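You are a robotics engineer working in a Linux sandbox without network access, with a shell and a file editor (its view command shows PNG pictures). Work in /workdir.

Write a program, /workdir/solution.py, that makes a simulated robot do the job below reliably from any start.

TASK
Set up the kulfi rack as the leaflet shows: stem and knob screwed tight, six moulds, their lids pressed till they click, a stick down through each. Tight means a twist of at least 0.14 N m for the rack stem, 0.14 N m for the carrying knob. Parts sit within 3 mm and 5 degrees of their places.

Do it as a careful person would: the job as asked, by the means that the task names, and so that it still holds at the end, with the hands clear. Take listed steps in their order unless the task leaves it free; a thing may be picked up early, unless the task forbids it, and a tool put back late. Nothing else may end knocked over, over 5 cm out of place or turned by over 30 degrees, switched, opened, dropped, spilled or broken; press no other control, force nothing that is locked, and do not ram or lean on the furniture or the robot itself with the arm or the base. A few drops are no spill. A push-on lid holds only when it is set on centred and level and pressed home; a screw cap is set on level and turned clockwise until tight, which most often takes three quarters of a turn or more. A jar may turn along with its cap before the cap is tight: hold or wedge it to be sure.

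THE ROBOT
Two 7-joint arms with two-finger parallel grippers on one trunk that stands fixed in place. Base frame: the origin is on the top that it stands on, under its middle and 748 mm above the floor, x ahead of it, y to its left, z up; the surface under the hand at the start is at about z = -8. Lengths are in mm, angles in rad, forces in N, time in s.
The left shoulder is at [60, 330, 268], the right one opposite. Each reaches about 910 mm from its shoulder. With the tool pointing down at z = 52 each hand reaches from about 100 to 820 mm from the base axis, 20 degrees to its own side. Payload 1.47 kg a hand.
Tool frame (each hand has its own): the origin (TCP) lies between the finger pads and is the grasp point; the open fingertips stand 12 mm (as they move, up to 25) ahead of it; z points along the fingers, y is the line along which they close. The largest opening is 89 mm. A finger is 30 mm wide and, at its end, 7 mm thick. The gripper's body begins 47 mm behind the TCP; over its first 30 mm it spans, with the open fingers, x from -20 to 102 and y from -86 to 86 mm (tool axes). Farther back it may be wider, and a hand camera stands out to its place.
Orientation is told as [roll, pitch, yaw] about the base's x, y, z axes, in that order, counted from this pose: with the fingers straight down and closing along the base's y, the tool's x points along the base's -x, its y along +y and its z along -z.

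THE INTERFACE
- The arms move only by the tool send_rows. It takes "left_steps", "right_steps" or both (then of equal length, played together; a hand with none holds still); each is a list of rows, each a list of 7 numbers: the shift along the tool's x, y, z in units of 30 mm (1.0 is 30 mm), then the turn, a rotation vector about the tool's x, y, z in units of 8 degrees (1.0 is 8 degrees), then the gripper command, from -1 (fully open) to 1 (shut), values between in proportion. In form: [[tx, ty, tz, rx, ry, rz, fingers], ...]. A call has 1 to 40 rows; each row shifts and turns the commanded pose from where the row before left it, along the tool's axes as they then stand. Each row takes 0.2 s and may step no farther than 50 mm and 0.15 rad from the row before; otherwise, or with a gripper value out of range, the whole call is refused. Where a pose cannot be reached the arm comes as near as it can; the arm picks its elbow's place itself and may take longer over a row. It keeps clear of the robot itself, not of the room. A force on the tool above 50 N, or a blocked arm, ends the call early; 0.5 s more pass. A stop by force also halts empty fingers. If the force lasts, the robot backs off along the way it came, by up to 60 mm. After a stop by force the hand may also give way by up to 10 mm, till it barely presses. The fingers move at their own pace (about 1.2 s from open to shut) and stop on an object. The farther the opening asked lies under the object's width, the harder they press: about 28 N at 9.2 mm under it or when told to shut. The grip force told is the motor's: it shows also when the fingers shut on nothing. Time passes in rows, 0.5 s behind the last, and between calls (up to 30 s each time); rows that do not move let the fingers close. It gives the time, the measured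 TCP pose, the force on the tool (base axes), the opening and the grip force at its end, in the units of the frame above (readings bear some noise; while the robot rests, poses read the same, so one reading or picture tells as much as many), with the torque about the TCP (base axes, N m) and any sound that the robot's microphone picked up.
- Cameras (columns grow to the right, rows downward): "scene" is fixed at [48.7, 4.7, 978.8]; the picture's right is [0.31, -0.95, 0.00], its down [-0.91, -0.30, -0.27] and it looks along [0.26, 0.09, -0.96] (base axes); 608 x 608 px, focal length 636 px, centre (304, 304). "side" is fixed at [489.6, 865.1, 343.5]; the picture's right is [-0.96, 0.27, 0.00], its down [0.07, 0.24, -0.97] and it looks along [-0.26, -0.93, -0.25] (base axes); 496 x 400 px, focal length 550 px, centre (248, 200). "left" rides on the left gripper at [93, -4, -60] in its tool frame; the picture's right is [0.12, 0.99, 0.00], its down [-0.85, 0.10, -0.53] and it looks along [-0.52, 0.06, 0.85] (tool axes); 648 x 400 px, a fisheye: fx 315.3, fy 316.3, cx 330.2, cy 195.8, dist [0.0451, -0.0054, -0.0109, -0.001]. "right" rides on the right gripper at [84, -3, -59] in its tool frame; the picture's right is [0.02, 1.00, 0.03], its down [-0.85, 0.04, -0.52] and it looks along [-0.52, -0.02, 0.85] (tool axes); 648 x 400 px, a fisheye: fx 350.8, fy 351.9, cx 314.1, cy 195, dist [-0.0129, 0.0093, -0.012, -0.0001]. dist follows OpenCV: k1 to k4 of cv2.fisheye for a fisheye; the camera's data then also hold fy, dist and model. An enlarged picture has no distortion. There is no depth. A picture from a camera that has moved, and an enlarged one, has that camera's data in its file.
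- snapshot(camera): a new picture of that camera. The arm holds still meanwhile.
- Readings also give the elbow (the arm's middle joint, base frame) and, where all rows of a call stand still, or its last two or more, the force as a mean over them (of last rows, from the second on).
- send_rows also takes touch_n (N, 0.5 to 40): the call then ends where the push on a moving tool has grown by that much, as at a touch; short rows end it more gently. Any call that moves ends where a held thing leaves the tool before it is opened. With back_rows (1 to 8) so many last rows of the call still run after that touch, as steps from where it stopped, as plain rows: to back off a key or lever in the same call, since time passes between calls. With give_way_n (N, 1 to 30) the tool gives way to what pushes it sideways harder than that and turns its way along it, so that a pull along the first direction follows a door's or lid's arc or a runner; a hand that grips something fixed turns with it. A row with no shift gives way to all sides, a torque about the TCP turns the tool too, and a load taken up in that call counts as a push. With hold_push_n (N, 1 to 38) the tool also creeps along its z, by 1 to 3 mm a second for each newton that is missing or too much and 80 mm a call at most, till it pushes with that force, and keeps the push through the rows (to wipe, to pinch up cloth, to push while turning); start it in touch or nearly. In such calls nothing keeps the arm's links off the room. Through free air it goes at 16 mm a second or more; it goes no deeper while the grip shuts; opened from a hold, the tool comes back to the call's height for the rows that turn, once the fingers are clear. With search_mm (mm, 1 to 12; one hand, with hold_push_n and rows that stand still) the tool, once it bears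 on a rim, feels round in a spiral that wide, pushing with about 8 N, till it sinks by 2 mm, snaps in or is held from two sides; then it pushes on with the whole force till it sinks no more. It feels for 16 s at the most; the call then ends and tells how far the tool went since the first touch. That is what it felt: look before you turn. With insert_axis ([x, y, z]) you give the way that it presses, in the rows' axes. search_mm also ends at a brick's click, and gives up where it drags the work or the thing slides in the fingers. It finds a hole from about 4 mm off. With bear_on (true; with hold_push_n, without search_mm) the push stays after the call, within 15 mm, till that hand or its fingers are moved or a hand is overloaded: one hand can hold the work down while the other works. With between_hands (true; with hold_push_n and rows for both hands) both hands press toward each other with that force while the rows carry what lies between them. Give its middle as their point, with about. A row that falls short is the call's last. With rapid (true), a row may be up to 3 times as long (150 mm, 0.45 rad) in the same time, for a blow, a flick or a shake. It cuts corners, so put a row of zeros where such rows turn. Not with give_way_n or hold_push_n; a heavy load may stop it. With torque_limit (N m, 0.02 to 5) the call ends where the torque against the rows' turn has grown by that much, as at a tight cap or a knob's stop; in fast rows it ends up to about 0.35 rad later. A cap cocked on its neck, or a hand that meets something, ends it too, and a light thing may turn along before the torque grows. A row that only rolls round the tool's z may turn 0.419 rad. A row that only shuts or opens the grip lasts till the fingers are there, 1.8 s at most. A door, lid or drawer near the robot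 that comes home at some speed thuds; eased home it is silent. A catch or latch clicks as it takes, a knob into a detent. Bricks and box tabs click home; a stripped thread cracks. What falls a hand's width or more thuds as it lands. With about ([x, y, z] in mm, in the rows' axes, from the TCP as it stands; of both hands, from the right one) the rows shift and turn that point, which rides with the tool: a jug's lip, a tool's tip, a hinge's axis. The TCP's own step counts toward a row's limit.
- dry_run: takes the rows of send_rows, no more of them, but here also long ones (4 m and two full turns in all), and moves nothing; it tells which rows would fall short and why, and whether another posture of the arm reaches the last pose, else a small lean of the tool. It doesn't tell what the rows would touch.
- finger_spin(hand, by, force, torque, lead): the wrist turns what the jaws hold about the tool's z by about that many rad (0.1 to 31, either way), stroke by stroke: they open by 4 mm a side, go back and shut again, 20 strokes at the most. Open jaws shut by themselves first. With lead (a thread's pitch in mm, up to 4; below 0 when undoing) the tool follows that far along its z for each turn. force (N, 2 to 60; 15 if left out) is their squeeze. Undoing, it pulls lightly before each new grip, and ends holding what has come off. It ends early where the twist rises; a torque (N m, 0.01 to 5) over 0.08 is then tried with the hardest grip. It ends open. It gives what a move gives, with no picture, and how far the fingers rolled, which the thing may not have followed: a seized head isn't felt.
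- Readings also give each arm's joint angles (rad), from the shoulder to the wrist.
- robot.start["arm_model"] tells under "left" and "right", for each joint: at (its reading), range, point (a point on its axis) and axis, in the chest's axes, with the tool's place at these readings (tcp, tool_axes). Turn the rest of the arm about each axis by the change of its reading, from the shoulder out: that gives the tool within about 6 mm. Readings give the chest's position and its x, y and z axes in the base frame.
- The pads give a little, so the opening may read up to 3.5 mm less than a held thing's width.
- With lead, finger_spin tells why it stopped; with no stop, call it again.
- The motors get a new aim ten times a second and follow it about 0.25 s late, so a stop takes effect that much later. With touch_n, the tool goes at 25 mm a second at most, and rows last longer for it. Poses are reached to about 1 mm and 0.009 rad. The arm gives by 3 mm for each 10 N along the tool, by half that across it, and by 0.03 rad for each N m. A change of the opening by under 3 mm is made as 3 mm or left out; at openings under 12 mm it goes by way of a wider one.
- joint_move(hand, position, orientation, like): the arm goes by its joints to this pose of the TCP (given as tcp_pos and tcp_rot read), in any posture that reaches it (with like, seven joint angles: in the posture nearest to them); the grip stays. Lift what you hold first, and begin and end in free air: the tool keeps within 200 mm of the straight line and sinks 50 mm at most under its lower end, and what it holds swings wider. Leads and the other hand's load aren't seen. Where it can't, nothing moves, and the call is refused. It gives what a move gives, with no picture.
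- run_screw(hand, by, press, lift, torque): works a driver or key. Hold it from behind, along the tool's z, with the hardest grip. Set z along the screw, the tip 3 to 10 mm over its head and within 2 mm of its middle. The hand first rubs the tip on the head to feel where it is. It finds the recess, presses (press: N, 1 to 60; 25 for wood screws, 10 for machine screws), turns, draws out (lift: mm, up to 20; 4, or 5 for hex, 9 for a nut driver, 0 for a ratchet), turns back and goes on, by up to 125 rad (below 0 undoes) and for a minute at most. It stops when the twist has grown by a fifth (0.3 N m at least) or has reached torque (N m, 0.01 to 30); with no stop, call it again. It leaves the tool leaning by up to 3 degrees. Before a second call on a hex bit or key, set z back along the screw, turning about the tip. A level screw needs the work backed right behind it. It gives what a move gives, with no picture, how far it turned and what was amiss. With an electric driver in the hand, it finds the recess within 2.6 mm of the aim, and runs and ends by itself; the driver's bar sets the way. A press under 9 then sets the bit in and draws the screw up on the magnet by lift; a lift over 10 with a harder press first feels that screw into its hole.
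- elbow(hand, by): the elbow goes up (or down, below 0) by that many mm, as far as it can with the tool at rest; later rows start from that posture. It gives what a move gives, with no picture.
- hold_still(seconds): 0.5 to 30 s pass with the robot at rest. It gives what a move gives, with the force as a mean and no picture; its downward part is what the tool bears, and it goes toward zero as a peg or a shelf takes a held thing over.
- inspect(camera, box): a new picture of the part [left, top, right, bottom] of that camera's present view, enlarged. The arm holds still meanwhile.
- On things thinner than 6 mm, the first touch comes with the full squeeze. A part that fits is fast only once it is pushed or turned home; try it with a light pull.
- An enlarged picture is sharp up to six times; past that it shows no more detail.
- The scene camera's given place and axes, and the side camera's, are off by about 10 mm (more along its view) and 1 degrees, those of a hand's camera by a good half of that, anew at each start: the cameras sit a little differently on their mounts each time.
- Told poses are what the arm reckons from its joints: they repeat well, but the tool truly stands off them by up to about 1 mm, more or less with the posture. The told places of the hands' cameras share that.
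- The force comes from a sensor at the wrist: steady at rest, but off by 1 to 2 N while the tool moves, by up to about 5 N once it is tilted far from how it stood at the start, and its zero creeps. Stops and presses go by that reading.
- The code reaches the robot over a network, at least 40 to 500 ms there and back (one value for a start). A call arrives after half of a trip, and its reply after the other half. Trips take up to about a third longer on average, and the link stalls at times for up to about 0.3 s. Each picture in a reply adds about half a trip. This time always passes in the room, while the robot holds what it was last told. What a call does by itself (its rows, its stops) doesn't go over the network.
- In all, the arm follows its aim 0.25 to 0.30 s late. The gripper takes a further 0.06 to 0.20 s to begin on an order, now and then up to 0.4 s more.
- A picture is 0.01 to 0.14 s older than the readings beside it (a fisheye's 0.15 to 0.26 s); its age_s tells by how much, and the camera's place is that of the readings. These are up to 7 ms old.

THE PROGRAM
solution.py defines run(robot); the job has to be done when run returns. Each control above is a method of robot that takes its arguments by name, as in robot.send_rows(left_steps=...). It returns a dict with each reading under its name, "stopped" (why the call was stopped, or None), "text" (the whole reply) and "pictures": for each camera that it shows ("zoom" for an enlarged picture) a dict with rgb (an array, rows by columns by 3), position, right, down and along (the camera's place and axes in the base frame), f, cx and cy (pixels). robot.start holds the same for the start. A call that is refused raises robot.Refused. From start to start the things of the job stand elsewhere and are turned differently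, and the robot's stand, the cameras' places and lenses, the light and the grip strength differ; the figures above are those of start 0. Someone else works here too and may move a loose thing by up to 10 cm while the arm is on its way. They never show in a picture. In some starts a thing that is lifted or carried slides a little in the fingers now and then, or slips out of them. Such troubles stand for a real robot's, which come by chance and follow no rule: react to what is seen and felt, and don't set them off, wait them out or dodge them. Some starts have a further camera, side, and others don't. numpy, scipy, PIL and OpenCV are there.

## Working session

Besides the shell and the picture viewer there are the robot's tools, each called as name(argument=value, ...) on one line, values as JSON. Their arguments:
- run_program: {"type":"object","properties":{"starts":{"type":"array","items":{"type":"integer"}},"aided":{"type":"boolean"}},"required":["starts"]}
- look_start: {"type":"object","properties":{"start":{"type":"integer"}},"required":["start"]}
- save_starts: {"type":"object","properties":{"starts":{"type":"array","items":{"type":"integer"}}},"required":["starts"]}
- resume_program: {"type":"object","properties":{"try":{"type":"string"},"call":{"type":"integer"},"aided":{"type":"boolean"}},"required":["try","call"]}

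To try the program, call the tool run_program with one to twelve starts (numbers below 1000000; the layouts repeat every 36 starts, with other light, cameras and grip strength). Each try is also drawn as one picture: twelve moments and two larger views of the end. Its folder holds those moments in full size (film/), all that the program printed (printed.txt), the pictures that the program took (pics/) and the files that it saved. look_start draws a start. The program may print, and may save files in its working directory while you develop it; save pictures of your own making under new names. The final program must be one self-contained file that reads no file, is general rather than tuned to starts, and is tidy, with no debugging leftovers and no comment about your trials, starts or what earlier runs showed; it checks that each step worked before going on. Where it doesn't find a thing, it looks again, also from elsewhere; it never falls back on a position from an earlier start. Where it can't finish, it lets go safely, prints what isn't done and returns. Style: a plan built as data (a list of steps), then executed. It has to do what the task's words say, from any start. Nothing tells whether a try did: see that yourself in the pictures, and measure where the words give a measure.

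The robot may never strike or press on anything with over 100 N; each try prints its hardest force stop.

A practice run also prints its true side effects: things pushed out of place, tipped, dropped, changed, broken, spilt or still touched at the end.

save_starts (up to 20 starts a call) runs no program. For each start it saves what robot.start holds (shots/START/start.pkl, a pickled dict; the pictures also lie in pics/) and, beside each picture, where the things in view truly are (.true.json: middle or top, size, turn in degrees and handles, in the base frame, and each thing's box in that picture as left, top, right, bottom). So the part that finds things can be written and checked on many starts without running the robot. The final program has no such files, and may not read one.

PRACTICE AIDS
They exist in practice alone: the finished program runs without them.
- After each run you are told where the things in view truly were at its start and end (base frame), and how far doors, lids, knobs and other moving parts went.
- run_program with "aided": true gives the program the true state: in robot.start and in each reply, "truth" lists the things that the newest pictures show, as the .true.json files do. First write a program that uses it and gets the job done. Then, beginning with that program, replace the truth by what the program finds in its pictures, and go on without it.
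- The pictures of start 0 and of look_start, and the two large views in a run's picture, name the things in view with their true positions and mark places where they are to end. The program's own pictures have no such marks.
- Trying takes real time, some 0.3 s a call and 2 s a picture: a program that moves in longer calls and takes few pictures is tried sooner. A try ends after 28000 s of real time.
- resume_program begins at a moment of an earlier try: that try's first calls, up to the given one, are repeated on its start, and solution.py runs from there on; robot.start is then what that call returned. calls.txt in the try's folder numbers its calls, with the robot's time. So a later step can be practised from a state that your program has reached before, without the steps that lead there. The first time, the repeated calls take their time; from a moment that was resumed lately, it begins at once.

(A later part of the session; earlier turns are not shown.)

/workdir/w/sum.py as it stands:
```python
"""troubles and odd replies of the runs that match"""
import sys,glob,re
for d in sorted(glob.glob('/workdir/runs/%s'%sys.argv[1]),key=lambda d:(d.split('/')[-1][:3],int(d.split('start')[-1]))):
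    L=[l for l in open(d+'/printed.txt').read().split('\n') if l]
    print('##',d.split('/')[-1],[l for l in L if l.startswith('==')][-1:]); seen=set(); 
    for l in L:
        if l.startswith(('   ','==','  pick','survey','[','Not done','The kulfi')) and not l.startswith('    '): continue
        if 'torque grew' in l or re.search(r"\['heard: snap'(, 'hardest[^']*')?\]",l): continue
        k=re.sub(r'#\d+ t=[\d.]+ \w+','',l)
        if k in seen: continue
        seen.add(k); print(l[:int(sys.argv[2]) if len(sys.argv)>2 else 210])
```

run_program(starts=[41,42,44,45,46,49,52,53,55,56,58,60], aided=true)

```text
start 41: the program ran to its end; ended at 1083 s after 678 calls; force stops 0; side effects: none; picture: runs/021_start41/film.png
truly, at the start (base frame, mm): mould rack middle [238.0, -20.0, 37.0], turned -7.0 degrees; kulfi mould middle [144.0, 194.0, 38.0], turned -2.0 degrees; bamboo stick middle [503.0, -24.0, 76.0], turned 98.0 degrees; kulfi mould middle [269.0, 120.0, 46.0], turned -56.0 degrees; bamboo stick middle [498.0, 27.0, 76.0], turned 98.0 degrees; kulfi mould middle [206.0, 322.0, 46.0], turned 93.0 degrees; bamboo stick middle [491.0, 71.0, 76.0], turned 98.0 degrees; kulfi mould middle [189.0, 110.0, 46.0], turned -16.0 degrees; bamboo stick middle [486.0, 120.0, 76.0], turned 98.0 degrees; kulfi mould middle [412.0, 175.0, 46.0], turned 135.0 degrees; bamboo stick middle [480.0, 168.0, 76.0], turned 98.0 degrees; kulfi mould middle [399.0, 261.0, 46.0], turned -46.0 degrees; bamboo stick middle [473.0, 215.0, 76.0], turned 98.0 degrees; rack stem middle [509.0, -108.0, 66.0], turned -138.0 degrees; carrying knob middle [415.0, 25.0, 21.0], turned -165.0 degrees; mould lid middle [272.0, -178.0, 13.0], turned 77.0 degrees
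truly, at the end (base frame, mm): mould rack middle [268.0, -21.0, 37.0], turned -9.0 degrees; kulfi mould middle [226.0, -72.0, 51.0], turned -57.0 degrees; bamboo stick middle [244.0, 40.0, 81.0], turned 80.0 degrees; kulfi mould middle [311.0, 31.0, 51.0], turned 16.0 degrees; bamboo stick middle [311.0, 30.0, 81.0], turned 120.0 degrees; kulfi mould middle [334.0, -31.0, 51.0], turned 125.0 degrees; bamboo stick middle [204.0, -10.0, 81.0], turned 119.0 degrees; kulfi mould middle [244.0, 41.0, 51.0], turned 79.0 degrees; bamboo stick middle [227.0, -73.0, 81.0], turned -142.0 degrees; kulfi mould middle [203.0, -10.0, 51.0], turned 158.0 degrees; bamboo stick middle [291.0, -84.0, 81.0], turned 175.0 degrees; kulfi mould middle [292.0, -84.0, 51.0], turned 8.0 degrees; bamboo stick middle [334.0, -31.0, 81.0], turned 161.0 degrees; rack stem middle [268.0, -21.0, 114.0], turned -161.0 degrees; carrying knob middle [268.0, -21.0, 177.0], turned -4.0 degrees; mould lid middle [244.0, 41.0, 94.0], turned 145.0 degrees
0.26 open 19
   examine stick [474.2 214.6  76.3] tilt 2.5 moved [ 6.1  0.2 -0.1] share 0.70 True
   rack [268.5 -21.2   4.7] [-0.1  0.  50.7] share 0.46
   held foot [ 0.  -0.5  0.2] turn 0.2 share 0.76
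   host [0.2 0.2 0. ] share 0.68
   rests at 0.7 [-0.5  0.5  0.7]
   examine stick [333.8 -31.3  80.5] tilt 0.7 moved [-0.6  1.2  0. ] share 0.69 True
== [put stick 6 in] call 677 sim 1078 real 1716 cpu 161
== [take the hands clear] call 678 sim 1083 real 1720 cpu 161
The kulfi rack is set up.

start 42: the program ran to its end; ended at 1229 s after 753 calls; force stops 0; side effects: none; picture: runs/021_start42/film.png
truly, at the start (base frame, mm): mould rack middle [326.0, 74.0, 31.0], turned -101.0 degrees; kulfi mould middle [161.0, 56.0, 31.0], turned 27.0 degrees; bamboo stick middle [559.0, 197.0, 66.0], turned -111.0 degrees; kulfi mould middle [291.0, 213.0, 39.0], turned -160.0 degrees; bamboo stick middle [544.0, 157.0, 66.0], turned -111.0 degrees; kulfi mould middle [325.0, 364.0, 39.0], turned -81.0 degrees; bamboo stick middle [528.0, 117.0, 66.0], turned -111.0 degrees; kulfi mould middle [310.0, 287.0, 39.0], turned -93.0 degrees; bamboo stick middle [513.0, 77.0, 66.0], turned -111.0 degrees; kulfi mould middle [433.0, 171.0, 39.0], turned 29.0 degrees; bamboo stick middle [497.0, 38.0, 66.0], turned -111.0 degrees; kulfi mould middle [509.0, 343.0, 39.0], turned 50.0 degrees; bamboo stick middle [482.0, -2.0, 66.0], turned -111.0 degrees; rack stem middle [468.0, -88.0, 57.0], turned -124.0 degrees; carrying knob middle [418.0, 3.0, 17.0], turned 146.0 degrees; mould lid middle [87.0, 72.0, 2.0], turned -130.0 degrees
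truly, at the end (base frame, mm): mould rack middle [332.0, 70.0, 31.0], turned -102.0 degrees; kulfi mould middle [288.0, 109.0, 44.0], turned -103.0 degrees; bamboo stick middle [375.0, 30.0, 71.0], turned -93.0 degrees; kulfi mould middle [345.0, 128.0, 44.0], turned -37.0 degrees; bamboo stick middle [320.0, 11.0, 71.0], turned -122.0 degrees; kulfi mould middle [376.0, 30.0, 44.0], turned 79.0 degrees; bamboo stick middle [275.0, 51.0, 71.0], turned -149.0 degrees; kulfi mould middle [276.0, 51.0, 44.0], turned 168.0 degrees; bamboo stick middle [288.0, 108.0, 71.0], turned -93.0 degrees; kulfi mould middle [388.0, 88.0, 44.0], turned 106.0 degrees; bamboo stick middle [344.0, 128.0, 71.0], turned -164.0 degrees; kulfi mould middle [320.0, 11.0, 44.0], turned -8.0 degrees; bamboo stick middle [388.0, 88.0, 71.0], turned -111.0 degrees; rack stem middle [332.0, 70.0, 101.0], turned 144.0 degrees; carrying knob middle [332.0, 70.0, 157.0], turned -120.0 degrees; mould lid middle [288.0, 109.0, 82.0], turned -73.0 degrees
6 open 18
   examine stick [556.7 198.9  65.7] tilt 4.6 moved [-6.8  8.3 -0.3] share 0.70 True
   rack [332.1  69.7   1.7] [-0.1  0.  18.3] share 0.54
   held foot [ 0.1  1.7 -0. ] turn 0.3 share 0.88
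   host [-0.7  0.1  0.1] share 0.78
   rests at 0.6 [ 0.2 -0.1  0.4]
   examine stick [375.6  30.5  69.7] tilt 0.3 moved [-1.2  0.4  0. ] share 0.71 True
== [put stick 6 in] call 751 sim 1224 real 1931 cpu 307
== [take the hands clear] call 753 sim 1229 real 1934 cpu 307
The kulfi rack is set up.

start 44: the program ran to its end; ended at 1086 s after 644 calls; force stops 0; side effects: none; picture: runs/021_start44/film.png
truly, at the start (base frame, mm): mould rack middle [237.0, 78.0, 37.0], turned 101.0 degrees; kulfi mould middle [241.0, 372.0, 46.0], turned 35.0 degrees; bamboo stick middle [490.0, -17.0, 76.0], turned 85.0 degrees; kulfi mould middle [217.0, 277.0, 46.0], turned -91.0 degrees; bamboo stick middle [495.0, 31.0, 76.0], turned 85.0 degrees; kulfi mould middle [348.0, 312.0, 46.0], turned 84.0 degrees; bamboo stick middle [499.0, 79.0, 76.0], turned 85.0 degrees; kulfi mould middle [283.0, 249.0, 46.0], turned 164.0 degrees; bamboo stick middle [503.0, 127.0, 76.0], turned 85.0 degrees; kulfi mould middle [391.0, -99.0, 46.0], turned -169.0 degrees; bamboo stick middle [508.0, 176.0, 76.0], turned 85.0 degrees; kulfi mould middle [443.0, 343.0, 46.0], turned -169.0 degrees; bamboo stick middle [512.0, 222.0, 76.0], turned 85.0 degrees; rack stem middle [477.0, -102.0, 66.0], turned 136.0 degrees; carrying knob middle [411.0, -200.0, 21.0], turned -67.0 degrees; mould lid middle [243.0, -87.0, 13.0], turned -101.0 degrees
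truly, at the end (base frame, mm): mould rack middle [271.0, 75.0, 37.0], turned 104.0 degrees; kulfi mould middle [286.0, 11.0, 51.0], turned 94.0 degrees; bamboo stick middle [222.0, 30.0, 81.0], turned 22.0 degrees; kulfi mould middle [256.0, 140.0, 51.0], turned 18.0 degrees; bamboo stick middle [318.0, 121.0, 81.0], turned 100.0 degrees; kulfi mould middle [222.0, 30.0, 51.0], turned 103.0 degrees; bamboo stick middle [256.0, 140.0, 81.0], turned 37.0 degrees; kulfi mould middle [318.0, 121.0, 51.0], turned 8.0 degrees; bamboo stick middle [207.0, 95.0, 81.0], turned 112.0 degrees; kulfi mould middle [207.0, 94.0, 51.0], turned -113.0 degrees; bamboo stick middle [285.0, 12.0, 81.0], turned 55.0 degrees; kulfi mould middle [334.0, 57.0, 51.0], turned -169.0 degrees; bamboo stick middle [333.0, 57.0, 81.0], turned 86.0 degrees; rack stem middle [271.0, 75.0, 115.0], turned -34.0 degrees; carrying knob middle [271.0, 75.0, 178.0], turned -127.0 degrees; mould lid middle [256.0, 140.0, 94.0], turned -4.0 degrees
0.00 open 19
   examine stick [513.6 223.5  76. ] tilt 2.3 moved [ 6.8 -1.2 -0.1] share 0.71 True
   rack [271.2  75.5   4. ] [-0.3 -0.2 43.8] share 0.53
   held foot [ 1.  -0.4 -0.5] turn 0.2 share 0.85
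   host [0.3 0.1 0. ] share 0.71
   rests at 1.1 [ 0.7 -0.4  1.3]
   examine stick [334.7  57.3  80.6] tilt 0.7 moved [-0.6  0.5  0. ] share 0.68 True
== [put stick 6 in] call 643 sim 1081 real 1604 cpu 161
== [take the hands clear] call 644 sim 1086 real 1607 cpu 161
The kulfi rack is set up.

start 45: the program ran to its end; ended at 3056 s after 1623 calls; force stops 0; side effects: none; picture: runs/021_start45/film.png
truly, at the start (base frame, mm): mould rack middle [324.0, -99.0, 32.0], turned -72.0 degrees; kulfi mould middle [209.0, 140.0, 39.0], turned 144.0 degrees; bamboo stick middle [518.0, -69.0, 68.0], turned 106.0 degrees; kulfi mould middle [299.0, 74.0, 39.0], turned -179.0 degrees; bamboo stick middle [511.0, -24.0, 68.0], turned 106.0 degrees; kulfi mould middle [178.0, -31.0, 32.0], turned 39.0 degrees; bamboo stick middle [499.0, 20.0, 68.0], turned 106.0 degrees; kulfi mould middle [183.0, 226.0, 39.0], turned -117.0 degrees; bamboo stick middle [486.0, 64.0, 68.0], turned 106.0 degrees; kulfi mould middle [421.0, -11.0, 39.0], turned -60.0 degrees; bamboo stick middle [474.0, 107.0, 68.0], turned 106.0 degrees; kulfi mould middle [430.0, 217.0, 39.0], turned 102.0 degrees; bamboo stick middle [462.0, 151.0, 68.0], turned 106.0 degrees; rack stem middle [521.0, -149.0, 59.0], turned 86.0 degrees; carrying knob middle [541.0, -221.0, 16.0], turned 118.0 degrees; mould lid middle [232.0, 72.0, 8.0], turned 115.0 degrees
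truly, at the end (base frame, mm): mould rack middle [327.0, -96.0, 32.0], turned -58.0 degrees; kulfi mould middle [298.0, -152.0, 44.0], turned -156.0 degrees; bamboo stick middle [518.0, -69.0, 68.0], turned 106.0 degrees; kulfi mould middle [265.0, -99.0, 44.0], turned -159.0 degrees; bamboo stick middle [511.0, -24.0, 68.0], turned 105.0 degrees; kulfi mould middle [294.0, -43.0, 44.0], turned 128.0 degrees; bamboo stick middle [499.0, 20.0, 68.0], turned 105.0 degrees; kulfi mould middle [391.0, -94.0, 44.0], turned -106.0 degrees; bamboo stick middle [487.0, 64.0, 68.0], turned 105.0 degrees; kulfi mould middle [357.0, -41.0, 44.0], turned -22.0 degrees; bamboo stick middle [475.0, 107.0, 68.0], turned 105.0 degrees; kulfi mould middle [360.0, -150.0, 44.0], turned 160.0 degrees; bamboo stick middle [462.0, 151.0, 68.0], turned 105.0 degrees; rack stem middle [327.0, -96.0, 105.0], turned 178.0 degrees; carrying knob middle [327.0, -96.0, 165.0], turned -133.0 degrees; mould lid middle [265.0, -99.0, 85.0], turned 126.0 degrees
d 6 on: no lid was found
== [put the held part down] call 1614 sim 3033 real 3461 cpu 851
  #1615 t=3049.8 send_rows ['head pan, tilt: [0.003, 1.005]']
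  #1616 t=3054.9 joint_move ['head pan, tilt: [0.003, 1.005]']
  #1617 t=3056.2 send_rows ['head pan, tilt: [0.003, 1.005]']
== [take the hands clear] call 1617 sim 3056 real 3473 cpu 851
Not done: set lid 6 on; click lid 6 home; put stick 1 in; put stick 2 in; put stick 3 in; put stick 4 in; put stick 5 in; put stick 6 in; take the hands clear

start 46: the program ran to its end; ended at 1093 s after 654 calls; force stops 0; side effects: none; picture: runs/021_start46/film.png
truly, at the start (base frame, mm): mould rack middle [297.0, -167.0, 34.0], turned -82.0 degrees; kulfi mould middle [97.0, 45.0, 33.0], turned -46.0 degrees; bamboo stick middle [473.0, -174.0, 68.0], turned 85.0 degrees; kulfi mould middle [80.0, -135.0, 33.0], turned -65.0 degrees; bamboo stick middle [475.0, -127.0, 68.0], turned 85.0 degrees; kulfi mould middle [313.0, 48.0, 41.0], turned 56.0 degrees; bamboo stick middle [478.0, -84.0, 68.0], turned 85.0 degrees; kulfi mould middle [240.0, 176.0, 41.0], turned -62.0 degrees; bamboo stick middle [485.0, -42.0, 68.0], turned 85.0 degrees; kulfi mould middle [418.0, -45.0, 41.0], turned 141.0 degrees; bamboo stick middle [488.0, -2.0, 68.0], turned 85.0 degrees; kulfi mould middle [380.0, 152.0, 41.0], turned -80.0 degrees; bamboo stick middle [492.0, 44.0, 68.0], turned 85.0 degrees; rack stem middle [479.0, -295.0, 60.0], turned 153.0 degrees; carrying knob middle [495.0, -358.0, 19.0], turned 152.0 degrees; mould lid middle [268.0, -480.0, 12.0], turned 139.0 degrees
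truly, at the end (base frame, mm): mould rack middle [299.0, -167.0, 34.0], turned -64.0 degrees; kulfi mould middle [265.0, -218.0, 46.0], turned -157.0 degrees; bamboo stick middle [332.0, -117.0, 73.0], turned 126.0 degrees; kulfi mould middle [239.0, -164.0, 46.0], turned 176.0 degrees; bamboo stick middle [273.0, -114.0, 73.0], turned 117.0 degrees; kulfi mould middle [273.0, -114.0, 46.0], turned 149.0 degrees; bamboo stick middle [239.0, -163.0, 73.0], turned 58.0 degrees; kulfi mould middle [359.0, -171.0, 46.0], turned 37.0 degrees; bamboo stick middle [265.0, -218.0, 73.0], turned 87.0 degrees; kulfi mould middle [332.0, -117.0, 46.0], turned 70.0 degrees; bamboo stick middle [325.0, -221.0, 73.0], turned 142.0 degrees; kulfi mould middle [325.0, -222.0, 46.0], turned -52.0 degrees; bamboo stick middle [360.0, -171.0, 73.0], turned 117.0 degrees; rack stem middle [299.0, -167.0, 103.0], turned -147.0 degrees; carrying knob middle [299.0, -167.0, 160.0], turned 165.0 degrees; mould lid middle [359.0, -171.0, 85.0], turned -170.0 degrees
en 18
   examine stick [492.4  44.1  68.7] tilt 4.0 moved [ 6.   4.4 -0.2] share 0.72 True
   rack [ 299.  -167.7    4.8] [-0.2  0.3 56.3] share 0.47
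   held foot [-0.1  0.6  0.2] turn 0.2 share 0.70
   host [-0.1  0.   0.1] share 0.70
   rests at -0.3 [0.2 0.1 0.3]
   examine stick [ 359.1 -171.    73.2] tilt 0.3 moved [-0.1  0.1  0. ] share 0.70 True
== [put stick 6 in] call 653 sim 1088 real 1626 cpu 155
== [take the hands clear] call 654 sim 1092 real 1628 cpu 155
The kulfi rack is set up.

start 49: the program ran to its end; ended at 1135 s after 689 calls; force stops 0; side effects: none; picture: runs/021_start49/film.png
truly, at the start (base frame, mm): mould rack middle [310.0, -52.0, 38.0], turned -77.0 degrees; kulfi mould middle [305.0, 152.0, 46.0], turned 94.0 degrees; bamboo stick middle [531.0, -38.0, 75.0], turned 101.0 degrees; kulfi mould middle [189.0, 213.0, 46.0], turned 122.0 degrees; bamboo stick middle [523.0, 9.0, 75.0], turned 83.0 degrees; kulfi mould middle [139.0, 56.0, 38.0], turned 66.0 degrees; bamboo stick middle [513.0, 50.0, 75.0], turned 101.0 degrees; kulfi mould middle [255.0, 237.0, 46.0], turned 72.0 degrees; bamboo stick middle [506.0, 101.0, 75.0], turned 101.0 degrees; kulfi mould middle [424.0, 94.0, 46.0], turned 42.0 degrees; bamboo stick middle [495.0, 142.0, 75.0], turned 101.0 degrees; kulfi mould middle [329.0, 251.0, 46.0], turned -126.0 degrees; bamboo stick middle [486.0, 193.0, 75.0], turned 101.0 degrees; rack stem middle [557.0, -152.0, 66.0], turned -128.0 degrees; carrying knob middle [505.0, -230.0, 22.0], turned -18.0 degrees; mould lid middle [151.0, -44.0, 6.0], turned 131.0 degrees
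truly, at the end (base frame, mm): mould rack middle [311.0, -49.0, 38.0], turned -70.0 degrees; kulfi mould middle [247.0, -37.0, 51.0], turned 115.0 degrees; bamboo stick middle [288.0, 12.0, 80.0], turned 174.0 degrees; kulfi mould middle [270.0, -99.0, 51.0], turned 31.0 degrees; bamboo stick middle [354.0, 1.0, 80.0], turned 92.0 degrees; kulfi mould middle [289.0, 12.0, 51.0], turned 160.0 degrees; bamboo stick middle [247.0, -37.0, 80.0], turned 78.0 degrees; kulfi mould middle [334.0, -111.0, 51.0], turned 75.0 degrees; bamboo stick middle [269.0, -99.0, 80.0], turned 179.0 degrees; kulfi mould middle [354.0, 1.0, 51.0], turned -100.0 degrees; bamboo stick middle [334.0, -110.0, 80.0], turned 43.0 degrees; kulfi mould middle [376.0, -60.0, 51.0], turned -77.0 degrees; bamboo stick middle [376.0, -60.0, 80.0], turned 49.0 degrees; rack stem middle [311.0, -49.0, 113.0], turned 50.0 degrees; carrying knob middle [311.0, -49.0, 175.0], turned -73.0 degrees; mould lid middle [354.0, 1.0, 93.0], turned 127.0 degrees
n 0.13 open 19
   examine stick [485.9 191.8  75.6] tilt 1.7 moved [-0.8  3.1 -0. ] share 0.69 True
   rack [311.1 -48.7   6.9] [ 0.   0.  49.8] share 0.48
   held foot [0.4 0.3 0.2] turn 0.3 share 0.77
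   host [0.1 0.6 0. ] share 0.70
   rests at -0.6 [ 0.7 -0.1  0.8]
   examine stick [375.3 -60.2  81.1] tilt 0.1 moved [-0.  -0.1  0. ] share 0.71 True
== [put stick 6 in] call 685 sim 1131 real 1667 cpu 166
== [take the hands clear] call 686 sim 1135 real 1670 cpu 166
The kulfi rack is set up.

start 52: the program ran to its end; ended at 1204 s after 716 calls; force stops 0; side effects: none; picture: runs/021_start52/film.png
truly, at the start (base frame, mm): mould rack middle [230.0, 3.0, 37.0], turned -158.0 degrees; kulfi mould middle [151.0, 279.0, 45.0], turned -111.0 degrees; bamboo stick middle [501.0, 50.0, 75.0], turned 101.0 degrees; kulfi mould middle [252.0, 260.0, 45.0], turned -139.0 degrees; bamboo stick middle [497.0, 97.0, 75.0], turned 101.0 degrees; kulfi mould middle [238.0, 165.0, 45.0], turned -80.0 degrees; bamboo stick middle [488.0, 143.0, 75.0], turned 101.0 degrees; kulfi mould middle [219.0, 320.0, 45.0], turned -30.0 degrees; bamboo stick middle [474.0, 188.0, 75.0], turned 101.0 degrees; kulfi mould middle [387.0, 109.0, 45.0], turned 112.0 degrees; bamboo stick middle [470.0, 235.0, 75.0], turned 101.0 degrees; kulfi mould middle [305.0, 327.0, 45.0], turned -91.0 degrees; bamboo stick middle [461.0, 281.0, 75.0], turned 101.0 degrees; rack stem middle [506.0, -67.0, 65.0], turned 103.0 degrees; carrying knob middle [543.0, -163.0, 21.0], turned -131.0 degrees; mould lid middle [221.0, -125.0, 13.0], turned 159.0 degrees
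truly, at the end (base frame, mm): mould rack middle [259.0, -1.0, 37.0], turned -148.0 degrees; kulfi mould middle [317.0, -32.0, 50.0], turned -112.0 degrees; bamboo stick middle [315.0, 33.0, 80.0], turned 123.0 degrees; kulfi mould middle [201.0, 30.0, 50.0], turned 62.0 degrees; bamboo stick middle [257.0, 65.0, 80.0], turned 22.0 degrees; kulfi mould middle [257.0, 65.0, 50.0], turned 21.0 degrees; bamboo stick middle [202.0, 30.0, 80.0], turned 114.0 degrees; kulfi mould middle [203.0, -35.0, 50.0], turned -99.0 degrees; bamboo stick middle [203.0, -35.0, 80.0], turned 99.0 degrees; kulfi mould middle [315.0, 33.0, 50.0], turned -28.0 degrees; bamboo stick middle [260.0, -65.0, 80.0], turned 135.0 degrees; kulfi mould middle [261.0, -65.0, 50.0], turned -79.0 degrees; bamboo stick middle [316.0, -31.0, 80.0], turned 91.0 degrees; rack stem middle [259.0, -1.0, 112.0], turned -40.0 degrees; carrying knob middle [259.0, -1.0, 174.0], turned -125.0 degrees; mould lid middle [315.0, 33.0, 93.0], turned -72.0 degrees
an 0.26 open 19
   examine stick [460.8 281.1  74. ] tilt 3.5 moved [ 6.3 -2.8 -0.2] share 0.69 True
   rack [258.9  -0.4   4.8] [ 0.1  0.1 31.6] share 0.48
   held foot [-1.   1.  -0.3] turn 0.6 share 0.80
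   host [0.2 0.1 0.1] share 0.72
   rests at 0.8 [0.1 1.  0.7]
   examine stick [316.  -31.1  79. ] tilt 0.4 moved [-0.5  0.8  0. ] share 0.70 True
== [put stick 6 in] call 712 sim 1196 real 1789 cpu 171
== [take the hands clear] call 716 sim 1204 real 1794 cpu 171
The kulfi rack is set up.

start 53: the program ran to its end; ended at 1184 s after 643 calls; force stops 0; side effects: none; picture: runs/021_start53/film.png
truly, at the start (base frame, mm): mould rack middle [324.0, -136.0, 40.0], turned -90.0 degrees; kulfi mould middle [171.0, 155.0, 48.0], turned -153.0 degrees; bamboo stick middle [513.0, -113.0, 78.0], turned 104.0 degrees; kulfi mould middle [83.0, -107.0, 40.0], turned 109.0 degrees; bamboo stick middle [505.0, -71.0, 78.0], turned 104.0 degrees; kulfi mould middle [169.0, -211.0, 40.0], turned 12.0 degrees; bamboo stick middle [493.0, -25.0, 78.0], turned 104.0 degrees; kulfi mould middle [287.0, 67.0, 48.0], turned 52.0 degrees; bamboo stick middle [479.0, 20.0, 78.0], turned 104.0 degrees; kulfi mould middle [360.0, 41.0, 48.0], turned -76.0 degrees; bamboo stick middle [466.0, 70.0, 78.0], turned 104.0 degrees; kulfi mould middle [376.0, 206.0, 48.0], turned -56.0 degrees; bamboo stick middle [455.0, 112.0, 78.0], turned 104.0 degrees; rack stem middle [546.0, -207.0, 69.0], turned -27.0 degrees; carrying knob middle [579.0, -266.0, 24.0], turned 144.0 degrees; mould lid middle [212.0, -334.0, 8.0], turned -129.0 degrees
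truly, at the end (base frame, mm): mould rack middle [328.0, -135.0, 40.0], turned -88.0 degrees; kulfi mould middle [331.0, -201.0, 53.0], turned -167.0 degrees; bamboo stick middle [325.0, -70.0, 83.0], turned -168.0 degrees; kulfi mould middle [273.0, -169.0, 53.0], turned 35.0 degrees; bamboo stick middle [383.0, -99.0, 83.0], turned 102.0 degrees; kulfi mould middle [384.0, -99.0, 53.0], turned 62.0 degrees; bamboo stick middle [269.0, -104.0, 83.0], turned 162.0 degrees; kulfi mould middle [270.0, -103.0, 53.0], turned -172.0 degrees; bamboo stick middle [272.0, -170.0, 83.0], turned 52.0 degrees; kulfi mould middle [325.0, -69.0, 53.0], turned -19.0 degrees; bamboo stick middle [331.0, -201.0, 83.0], turned 136.0 degrees; kulfi mould middle [386.0, -167.0, 53.0], turned -57.0 degrees; bamboo stick middle [386.0, -167.0, 83.0], turned 120.0 degrees; rack stem middle [328.0, -135.0, 116.0], turned 172.0 degrees; carrying knob middle [328.0, -135.0, 179.0], turned 72.0 degrees; mould lid middle [325.0, -69.0, 96.0], turned -72.0 degrees
 19
   examine stick [453.3 112.   78.9] tilt 4.5 moved [-6.8 -8.2 -0.3] share 0.70 True
   rack [ 328.7 -133.8    8. ] [-0.1 -0.1 32.3] share 0.41
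   held foot [-0.2 -0.3 -0.7] turn 0.2 share 0.80
   host [-0.3 -1.3  0. ] share 0.68
   rests at 0.8 [-0.3  0.   0.5]
   examine stick [ 386.8 -165.    83.5] tilt 0.4 moved [ 0.  -1.2  0. ] share 0.70 True
== [put stick 6 in] call 642 sim 1178 real 1712 cpu 156
== [take the hands clear] call 643 sim 1184 real 1715 cpu 156
The kulfi rack is set up.

start 55: the program ran to its end; ended at 1265 s after 678 calls; force stops 0; side effects: none; picture: runs/021_start55/film.png
truly, at the start (base frame, mm): mould rack middle [343.0, -96.0, 33.0], turned -69.0 degrees; kulfi mould middle [80.0, 29.0, 32.0], turned -92.0 degrees; bamboo stick middle [544.0, -80.0, 67.0], turned 105.0 degrees; kulfi mould middle [266.0, 26.0, 40.0], turned 42.0 degrees; bamboo stick middle [534.0, -34.0, 67.0], turned 105.0 degrees; kulfi mould middle [192.0, 123.0, 40.0], turned -24.0 degrees; bamboo stick middle [523.0, 7.0, 67.0], turned 105.0 degrees; kulfi mould middle [328.0, 57.0, 40.0], turned -47.0 degrees; bamboo stick middle [512.0, 47.0, 67.0], turned 105.0 degrees; kulfi mould middle [413.0, 49.0, 40.0], turned 67.0 degrees; bamboo stick middle [501.0, 89.0, 67.0], turned 105.0 degrees; kulfi mould middle [439.0, 240.0, 40.0], turned 175.0 degrees; bamboo stick middle [490.0, 132.0, 67.0], turned 105.0 degrees; rack stem middle [535.0, -147.0, 59.0], turned -6.0 degrees; carrying knob middle [455.0, -107.0, 18.0], turned -74.0 degrees; mould lid middle [322.0, -297.0, 11.0], turned 106.0 degrees
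truly, at the end (base frame, mm): mould rack middle [347.0, -94.0, 33.0], turned -54.0 degrees; kulfi mould middle [381.0, -143.0, 45.0], turned -172.0 degrees; bamboo stick middle [312.0, -45.0, 72.0], turned 162.0 degrees; kulfi mould middle [372.0, -40.0, 45.0], turned 73.0 degrees; bamboo stick middle [372.0, -39.0, 72.0], turned 111.0 degrees; kulfi mould middle [322.0, -149.0, 45.0], turned -163.0 degrees; bamboo stick middle [287.0, -100.0, 72.0], turned 40.0 degrees; kulfi mould middle [312.0, -45.0, 45.0], turned 57.0 degrees; bamboo stick middle [322.0, -149.0, 72.0], turned 106.0 degrees; kulfi mould middle [287.0, -100.0, 45.0], turned 98.0 degrees; bamboo stick middle [381.0, -143.0, 72.0], turned 61.0 degrees; kulfi mould middle [407.0, -88.0, 45.0], turned 142.0 degrees; bamboo stick middle [406.0, -89.0, 72.0], turned 99.0 degrees; rack stem middle [347.0, -94.0, 102.0], turned -33.0 degrees; carrying knob middle [347.0, -94.0, 158.0], turned 123.0 degrees; mould lid middle [312.0, -45.0, 84.0], turned 141.0 degrees
0.00 open 18
   examine stick [491.4 131.8  66.1] tilt 3.4 moved [ 3.1  7.  -0.2] share 0.70 True
   rack [347.6 -94.8   2.4] [ 0.   0.1 65.6] share 0.57
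   held foot [-1.1 -0.3 -0.1] turn 0.6 share 0.66
   host [0.1 0.2 0. ] share 0.70
   rests at 0.3 [-0.6 -0.4  0.7]
   examine stick [407.  -88.7  70.4] tilt 0.1 moved [-0.2  0.4  0. ] share 0.70 True
== [put stick 6 in] call 677 sim 1259 real 1852 cpu 235
== [take the hands clear] call 678 sim 1264 real 1855 cpu 235
The kulfi rack is set up.

start 56: the program ran to its end; ended at 1208 s after 641 calls; force stops 0; side effects: none; picture: runs/021_start56/film.png
truly, at the start (base frame, mm): mould rack middle [331.0, -141.0, 35.0], turned -88.0 degrees; kulfi mould middle [135.0, -120.0, 35.0], turned -154.0 degrees; bamboo stick middle [543.0, -110.0, 69.0], turned 112.0 degrees; kulfi mould middle [212.0, 173.0, 42.0], turned 66.0 degrees; bamboo stick middle [523.0, -67.0, 69.0], turned 112.0 degrees; kulfi mould middle [298.0, 71.0, 42.0], turned -149.0 degrees; bamboo stick middle [507.0, -27.0, 69.0], turned 112.0 degrees; kulfi mould middle [119.0, 125.0, 35.0], turned -91.0 degrees; bamboo stick middle [494.0, 14.0, 69.0], turned 112.0 degrees; kulfi mould middle [435.0, -10.0, 42.0], turned 146.0 degrees; bamboo stick middle [479.0, 50.0, 69.0], turned 112.0 degrees; kulfi mould middle [432.0, 171.0, 42.0], turned 128.0 degrees; bamboo stick middle [462.0, 94.0, 69.0], turned 112.0 degrees; rack stem middle [546.0, -211.0, 61.0], turned -126.0 degrees; carrying knob middle [482.0, -275.0, 20.0], turned -25.0 degrees; mould lid middle [135.0, -29.0, 5.0], turned -57.0 degrees
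truly, at the end (base frame, mm): mould rack middle [337.0, -141.0, 35.0], turned -73.0 degrees; kulfi mould middle [319.0, -83.0, 47.0], turned -91.0 degrees; bamboo stick middle [277.0, -128.0, 74.0], turned -143.0 degrees; kulfi mould middle [355.0, -198.0, 47.0], turned 81.0 degrees; bamboo stick middle [377.0, -96.0, 74.0], turned -173.0 degrees; kulfi mould middle [278.0, -127.0, 47.0], turned -86.0 degrees; bamboo stick middle [320.0, -83.0, 74.0], turned 86.0 degrees; kulfi mould middle [395.0, -154.0, 47.0], turned -109.0 degrees; bamboo stick middle [295.0, -184.0, 74.0], turned 145.0 degrees; kulfi mould middle [377.0, -97.0, 47.0], turned 50.0 degrees; bamboo stick middle [354.0, -197.0, 74.0], turned 87.0 degrees; kulfi mould middle [295.0, -184.0, 47.0], turned -160.0 degrees; bamboo stick middle [395.0, -155.0, 74.0], turned 97.0 degrees; rack stem middle [337.0, -141.0, 104.0], turned -37.0 degrees; carrying knob middle [337.0, -141.0, 161.0], turned -97.0 degrees; mould lid middle [295.0, -184.0, 86.0], turned -91.0 degrees
 open 18
   examine stick [462.   92.5  69.6] tilt 4.1 moved [ 2.3  6.7 -0.2] share 0.70 True
   rack [ 336.3 -141.6    5.8] [-0.3 -0.  46.8] share 0.50
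   held foot [-2.2  0.6 -0.1] turn 1.1 share 0.56
   host [0.  0.2 0. ] share 0.68
   rests at -0.0 [-0.9  0.2  4.8]
   examine stick [ 394.9 -155.1   74.4] tilt 0.5 moved [1.  0.1 0. ] share 0.74 True
== [put stick 6 in] call 636 sim 1201 real 1670 cpu 152
== [take the hands clear] call 638 sim 1208 real 1674 cpu 152
The kulfi rack is set up.

start 58: the program ran to its end; ended at 992 s after 619 calls; force stops 0; side effects: none; picture: runs/021_start58/film.png
truly, at the start (base frame, mm): mould rack middle [307.0, 86.0, 36.0], turned 100.0 degrees; kulfi mould middle [260.0, 322.0, 43.0], turned 141.0 degrees; bamboo stick middle [501.0, 62.0, 71.0], turned 91.0 degrees; kulfi mould middle [311.0, 258.0, 43.0], turned -30.0 degrees; bamboo stick middle [500.0, 106.0, 71.0], turned 91.0 degrees; kulfi mould middle [133.0, -76.0, 36.0], turned 15.0 degrees; bamboo stick middle [500.0, 151.0, 71.0], turned 91.0 degrees; kulfi mould middle [319.0, 332.0, 43.0], turned -120.0 degrees; bamboo stick middle [499.0, 195.0, 71.0], turned 91.0 degrees; kulfi mould middle [438.0, 221.0, 43.0], turned -51.0 degrees; bamboo stick middle [499.0, 239.0, 71.0], turned 91.0 degrees; kulfi mould middle [472.0, 366.0, 43.0], turned 29.0 degrees; bamboo stick middle [498.0, 285.0, 71.0], turned 91.0 degrees; rack stem middle [505.0, -8.0, 63.0], turned 157.0 degrees; carrying knob middle [546.0, -93.0, 21.0], turned 15.0 degrees; mould lid middle [271.0, -34.0, 13.0], turned 41.0 degrees
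truly, at the end (base frame, mm): mould rack middle [310.0, 86.0, 36.0], turned 103.0 degrees; kulfi mould middle [251.0, 104.0, 48.0], turned 103.0 degrees; bamboo stick middle [297.0, 146.0, 76.0], turned 5.0 degrees; kulfi mould middle [356.0, 127.0, 48.0], turned 160.0 degrees; bamboo stick middle [357.0, 128.0, 76.0], turned 121.0 degrees; kulfi mould middle [266.0, 44.0, 48.0], turned -167.0 degrees; bamboo stick middle [251.0, 104.0, 76.0], turned 102.0 degrees; kulfi mould middle [324.0, 26.0, 48.0], turned -100.0 degrees; bamboo stick middle [266.0, 44.0, 76.0], turned 45.0 degrees; kulfi mould middle [297.0, 146.0, 48.0], turned -90.0 degrees; bamboo stick middle [324.0, 26.0, 76.0], turned 72.0 degrees; kulfi mould middle [369.0, 68.0, 48.0], turned 121.0 degrees; bamboo stick middle [369.0, 68.0, 76.0], turned 82.0 degrees; rack stem middle [310.0, 86.0, 107.0], turned -26.0 degrees; carrying knob middle [310.0, 86.0, 166.0], turned -58.0 degrees; mould lid middle [356.0, 127.0, 88.0], turned 113.0 degrees
n 0.26 open 18
   examine stick [499.2 284.5  71.7] tilt 3.6 moved [ 5.4  4.9 -0.2] share 0.71 True
   rack [310.6  85.    5.1] [ 0.1  0.  42.8] share 0.47
   held foot [-0.2 -0.1 -0.3] turn 0.2 share 0.71
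   host [0.2 0.2 0.1] share 0.71
   rests at 1.3 [-0.2 -0.3  1.3]
   examine stick [369.1  66.9  75.4] tilt 0.5 moved [-1.   0.6  0. ] share 0.70 True
== [put stick 6 in] call 618 sim 988 real 1513 cpu 154
== [take the hands clear] call 619 sim 992 real 1516 cpu 154
The kulfi rack is set up.

start 60: the program ran to its end; ended at 1217 s after 651 calls; force stops 0; side effects: none; picture: runs/021_start60/film.png
truly, at the start (base frame, mm): mould rack middle [274.0, 90.0, 36.0], turned -15.0 degrees; kulfi mould middle [294.0, 215.0, 44.0], turned 96.0 degrees; bamboo stick middle [519.0, 42.0, 72.0], turned 79.0 degrees; kulfi mould middle [292.0, 311.0, 44.0], turned -179.0 degrees; bamboo stick middle [527.0, 85.0, 72.0], turned 79.0 degrees; kulfi mould middle [370.0, 189.0, 44.0], turned -33.0 degrees; bamboo stick middle [535.0, 128.0, 72.0], turned 79.0 degrees; kulfi mould middle [403.0, 290.0, 44.0], turned 0.0 degrees; bamboo stick middle [546.0, 173.0, 72.0], turned 79.0 degrees; kulfi mould middle [460.0, 241.0, 44.0], turned -20.0 degrees; bamboo stick middle [555.0, 218.0, 72.0], turned 65.0 degrees; kulfi mould middle [474.0, 311.0, 44.0], turned 20.0 degrees; bamboo stick middle [562.0, 259.0, 72.0], turned 79.0 degrees; rack stem middle [490.0, -54.0, 63.0], turned -90.0 degrees; carrying knob middle [422.0, -125.0, 22.0], turned -35.0 degrees; mould lid middle [110.0, -193.0, 6.0], turned -25.0 degrees
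truly, at the end (base frame, mm): mould rack middle [281.0, 84.0, 36.0], turned 169.0 degrees; kulfi mould middle [321.0, 131.0, 49.0], turned 132.0 degrees; bamboo stick middle [321.0, 131.0, 76.0], turned 51.0 degrees; kulfi mould middle [222.0, 96.0, 49.0], turned 162.0 degrees; bamboo stick middle [261.0, 142.0, 76.0], turned -9.0 degrees; kulfi mould middle [261.0, 142.0, 49.0], turned -82.0 degrees; bamboo stick middle [221.0, 96.0, 76.0], turned 91.0 degrees; kulfi mould middle [241.0, 39.0, 49.0], turned 56.0 degrees; bamboo stick middle [241.0, 39.0, 76.0], turned 12.0 degrees; kulfi mould middle [301.0, 26.0, 49.0], turned 26.0 degrees; bamboo stick middle [301.0, 26.0, 76.0], turned 34.0 degrees; kulfi mould middle [341.0, 72.0, 49.0], turned 109.0 degrees; bamboo stick middle [342.0, 72.0, 76.0], turned 90.0 degrees; rack stem middle [281.0, 84.0, 107.0], turned 165.0 degrees; carrying knob middle [281.0, 84.0, 165.0], turned -139.0 degrees; mould lid middle [301.0, 26.0, 89.0], turned -79.0 degrees
0 open 18
   examine stick [560.7 256.9  70.7] tilt 2.3 moved [ 2.5 -3.  -0.1] share 0.71 True
   rack [280.6  84.6   6. ] [ 0.1  0.  48.6] share 0.48
   held foot [-0.2  0.3 -0.5] turn 0.2 share 0.67
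   host [ 0.2 -0.   0. ] share 0.74
   rests at 0.6 [-0.2  0.4  0.3]
   examine stick [341.   72.2  75.5] tilt 0.6 moved [ 0.7 -0.8  0. ] share 0.65 True
== [put stick 6 in] call 649 sim 1211 real 1766 cpu 155
== [take the hands clear] call 651 sim 1217 real 1770 cpu 155
The kulfi rack is set up.
```

```bash
cd /workdir/w; python sum.py '021*' 170 | head -150
```

```text
## 021_start41 ['== [take the hands clear] call 678 sim 1083 real 1720 cpu 161']
  steady -22.867655856399637 [27.  -3.  -0.2] []
set lid 6 on: the fingers missed the lid
## 021_start42 ['== [take the hands clear] call 753 sim 1229 real 1934 cpu 307']
set the knob on: the knob stuck 10 mm over its place
put mould 5 in: the mould isn't where it was
  #658 t=1077.0 send_rows ['stopped in row 5 (left hand): the held thing left the tool; the commanded pose is now the measured one']
put stick 4 in: stopped in row 5 (left hand): the held thing left the tool; the commanded pose is now the measured one
## 021_start44 ['== [take the hands clear] call 644 sim 1086 real 1607 cpu 161']
set the knob on: the knob stuck 11 mm over its place
  steady -29.232479169333175 [33.  -3.  -0.4] []
  #270 t=454.4 send_rows ['stopped in row 5 (right hand): the held thing left the tool; the commanded pose is now the measured one']
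put mould 3 in: stopped in row 5 (right hand): the held thing left the tool; the commanded pose is now the measured one
set lid 2 on: the fingers missed the lid
## 021_start45 ['== [take the hands clear] call 1617 sim 3056 real 3473 cpu 851']
  #2 t=4.7 joint_move ['head pan, tilt: [0.003, 1.005]']
  #95 REFUSED joint_move it found no way there; nothing moved
  #96 REFUSED joint_move it found no way there; nothing moved
  #99 REFUSED joint_move it found no way there; nothing moved
  #100 REFUSED joint_move it found no way there; nothing moved
  #436 t=775.5 send_rows ['head pan, tilt: [0.003, 1.005]', 'heard: snap']
set lid 3 on: the fingers missed the lid
set lid 6 on: no lid was found
  #842 REFUSED joint_move it found no way there; nothing moved
## 021_start46 ['== [take the hands clear] call 654 sim 1092 real 1628 cpu 155']
set lid 6 on: the fingers missed the lid
## 021_start49 ['== [take the hands clear] call 686 sim 1135 real 1670 cpu 166']
  #431 REFUSED joint_move it found no way there; nothing moved
  #432 REFUSED joint_move it found no way there; nothing moved
  #433 REFUSED joint_move it found no way there; nothing moved
put stick 5 in: the fingers met something on their way to the stick
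## 021_start52 ['== [take the hands clear] call 716 sim 1204 real 1794 cpu 171']
  steady -20.814577535554832 [27.  -3.  -0.2] []
put mould 1 in: the mould isn't where it was
put mould 5 in: the fingers met something on their way to the mould
  #637 t=1080.8 send_rows ['stopped in row 6 (left hand): the held thing left the tool; the commanded pose is now the measured one']
put stick 5 in: stopped in row 6 (left hand): the held thing left the tool; the commanded pose is now the measured one
## 021_start53 ['== [take the hands clear] call 643 sim 1184 real 1715 cpu 156']
set the knob on: the knob stuck 11 mm over its place
set lid 1 on: the fingers missed the lid
## 021_start55 ['== [take the hands clear] call 678 sim 1264 real 1855 cpu 235']
  #324 t=571.2 send_rows ['heard: thud', 'stopped in row 3 (right hand): the held thing left the tool; the commanded pose is now the measured one']
put mould 6 in: stopped in row 3 (right hand): the held thing left the tool; the commanded pose is now the measured one
  aside left [449.5 178.3  31.5] lean 1.45 open 50
set lid 2 on: the fingers missed the lid
## 021_start56 ['== [take the hands clear] call 638 sim 1208 real 1674 cpu 152']
  #411 REFUSED joint_move it found no way there; nothing moved
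  #412 REFUSED joint_move it found no way there; nothing moved
  #413 REFUSED joint_move it found no way there; nothing moved
## 021_start58 ['== [take the hands clear] call 619 sim 992 real 1516 cpu 154']
set lid 2 on: the fingers missed the lid
## 021_start60 ['== [take the hands clear] call 651 sim 1217 real 1770 cpu 155']
set lid 4 on: the rack has been moved
```

```bash
cd /workdir/w; for n in 41 44 45 46 53 55 58; do echo "#### $n"; grep -v '^$' ../runs/021_start$n/printed.txt | grep -v "head pan" | grep -B12 -A3 -m1 "missed the lid" | cut -c1-150 | grep -v "^   rack\|held foot\|host\|rests" ; done | head -120
```

```text
#### 41
   examine lid [289.7 -85.5  95.8] tilt 0.1 moved [-0.1 -0.6  1.1] share 0.79 True
== [set lid 5 on] call 500 sim 782 real 1299 cpu 110
  #505 t=792.2 send_rows ['heard: snap']
== [click lid 5 home] call 507 sim 794 real 1319 cpu 111
  pick left [ 445.9 -287.8   34.9] lean 0.13 open 63
   examine lid [ 446.8 -288.9   13. ] tilt 0.2 moved [-0.8  0.4 -0.2] share 0.83 True
survey [ 446.8 -288.9   24.2] None left ['lid']
   examine lid [ 504.2 -322.    12.5] tilt 0.2 moved [-0.2  0.  -0.6] share 0.76 True
set lid 6 on: the fingers missed the lid
  pick right [ 503.8 -319.6   34.3] lean 0.13 open 63
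   examine lid [ 504.8 -322.7   13.4] tilt 0.1 moved [ 0.6 -0.8  0.9] share 0.86 True
#### 44
  #389 t=648.5 send_rows ['heard: snap']
   examine lid [318.6 122.   95. ] tilt 0.2 moved [-0.7  0.1 -0.1] share 0.81 True
== [set lid 1 on] call 394 sim 654 real 990 cpu 89
== [click lid 1 home] call 394 sim 654 real 990 cpu 89
  pick left [245.5 -87.9  35.1] lean 0.13 open 63
   examine lid [243.7 -87.   13.5] tilt 0.2 moved [ 0.1 -0.4  0.2] share 0.81 True
survey [243.7 -87.   23.7] None left ['lid']
   examine lid [325.1 -91.4  13.3] tilt 0.1 moved [-0.9 -0.2  1.1] share 0.86 True
set lid 2 on: the fingers missed the lid
  pick left [326.7 -93.   35.1] lean 0.13 open 63
   examine lid [325.4 -92.   13.5] tilt 0.1 moved [ 0.3 -0.6  0.3] share 0.91 True
#### 45
survey [254.  181.4  20.7] None left ['lid']
survey [140.3 -30.9  20.7] None left ['lid']
survey [ 98.4 144.2  20.7] None left ['lid']
survey [461.2  45.9  20.7] None left ['lid']
survey [419.4 220.9  20.7] None left ['lid']
survey [ 337.7 -168.7   20.7] None left ['lid']
survey [ 182.1 -205.9   20.7] None left ['lid']
survey [ 503.1 -129.2   20.7] None left ['lid']
survey [ 379.6 -343.8   20.7] None right ['lid']
survey [ 224.  -381.    20.7] None right ['lid']
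survey [ 544.9 -304.2   20.7] None right ['lid']
   fallen lid [310.6  24.9   9.1] [ 0.  0. -1.] score 0.11 False
set lid 3 on: the fingers missed the lid
   examine lid [ 258.7 -105.4   84.6] tilt 8.3 moved [-2.9 -4.9 -1.9] share 0.32 False
  pick right [308.6  28.1  30.5] lean 0.26 open 60
   examine lid [309.8  24.7   9. ] tilt 0.1 moved [-0.7  1.1  0.8] share 0.88 True
#### 46
  #485 t=800.2 send_rows ['heard: snap']
   examine lid [ 324.2 -222.    85.7] tilt 0.2 moved [-0.  -0.8  0.4] share 0.85 True
== [set lid 5 on] call 489 sim 804 real 1224 cpu 103
== [click lid 5 home] call 489 sim 804 real 1224 cpu 103
  pick right [ 272.7 -478.9   37.1] lean 0.26 open 58
   examine lid [ 268.4 -480.6   12.1] tilt 0.2 moved [ 0.4 -0.9 -1.9] share 0.89 True
survey [ 268.4 -480.6   23.9] None right ['lid']
   examine lid [ 350.5 -484.4   12.1] tilt 0.2 moved [-0.3  0.2  0.3] share 0.75 True
set lid 6 on: the fingers missed the lid
  pick right [ 351.2 -489.2   35.1] lean 0.26 open 58
   examine lid [ 351.  -484.1   11.8] tilt 0.2 moved [ 0.4  0.4 -0.3] share 0.91 True
#### 53
== [put mould 5 in] call 330 sim 603 real 892 cpu 74
  pick left [377.5 205.8  96.6] lean 0.26 open 60
   examine mould [374.7 206.4  47. ] tilt 0.5 moved [ 0.1 -0.8 -2.7] share 0.92 True
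   examine mould [ 385.3 -166.    52.3] tilt 0.3 moved [ 0.3 -0.1 -0.8] share 0.89 True
== [put mould 6 in] call 352 sim 641 real 942 cpu 78
  pick left [ 465.3 -200.9   37.3] lean 0.13 open 62
   examine lid [ 466.9 -200.8   15.3] tilt 0.1 moved [-0.4 -0.6 -0.1] share 0.91 True
survey [ 466.9 -200.8   27.4] None left ['lid']
   examine lid [ 397.9 -253.3   14.6] tilt 0.6 moved [-0.3  0.4 -1.5] share 0.86 True
set lid 1 on: the fingers missed the lid
  pick left [ 398.2 -253.2   36.5] lean 0.00 open 62
   examine lid [ 398.4 -252.5   15.4] tilt 0.2 moved [0.4 0.7 0.8] share 0.90 True
#### 55
  #414 t=791.5 send_rows ['heard: snap']
   examine lid [371.9 -38.8  84.1] tilt 0.2 moved [ 0.7 -0.  -0.1] share 0.82 True
== [set lid 1 on] call 419 sim 797 real 1216 cpu 163
== [click lid 1 home] call 419 sim 797 real 1216 cpu 163
  pick left [ 181.5 -127.7   25.9] lean 0.26 open 58
   examine lid [ 178.5 -130.6    3.9] tilt 0.2 moved [-0.1  1.   1.1] share 0.87 True
survey [ 178.5 -130.6   22. ] None left ['lid']
   examine lid [111.8 -77.5   3.7] tilt 0.1 moved [-0.2 -0.4  1.7] share 0.75 True
set lid 2 on: the fingers missed the lid
  pick left [ 317.5 -295.5   33. ] lean 0.26 open 58
   examine lid [ 322.2 -296.4   11.5] tilt 0.1 moved [0.4 1.2 1.6] share 0.83 True
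#### 58
  #348 t=556.8 send_rows ['heard: snap']
   examine lid [355.3 128.4  88.6] tilt 0.1 moved [-0.2 -0.1 -0.3] share 0.85 True
== [set lid 1 on] call 353 sim 562 real 868 cpu 79
== [click lid 1 home] call 353 sim 562 real 868 cpu 79
  pick left [ 204.5 -138.8   33.4] lean 0.26 open 59
   examine lid [ 208.1 -138.5   11.6] tilt 22.3 moved [-0.6 -0.5  1. ] share 0.85 True
survey [ 208.1 -138.5   25.5] None left ['lid']
   examine lid [ 135.4 -101.3    6. ] tilt 0.3 moved [-0.6  0.   0.1] share 0.75 True
set lid 2 on: the fingers missed the lid
  pick left [ 428.9 -128.8   36.5] lean 0.26 open 59
   examine lid [ 432.6 -127.3   13.5] tilt 0.1 moved [-0.9 -0.2 -0.4] share 0.90 True
```

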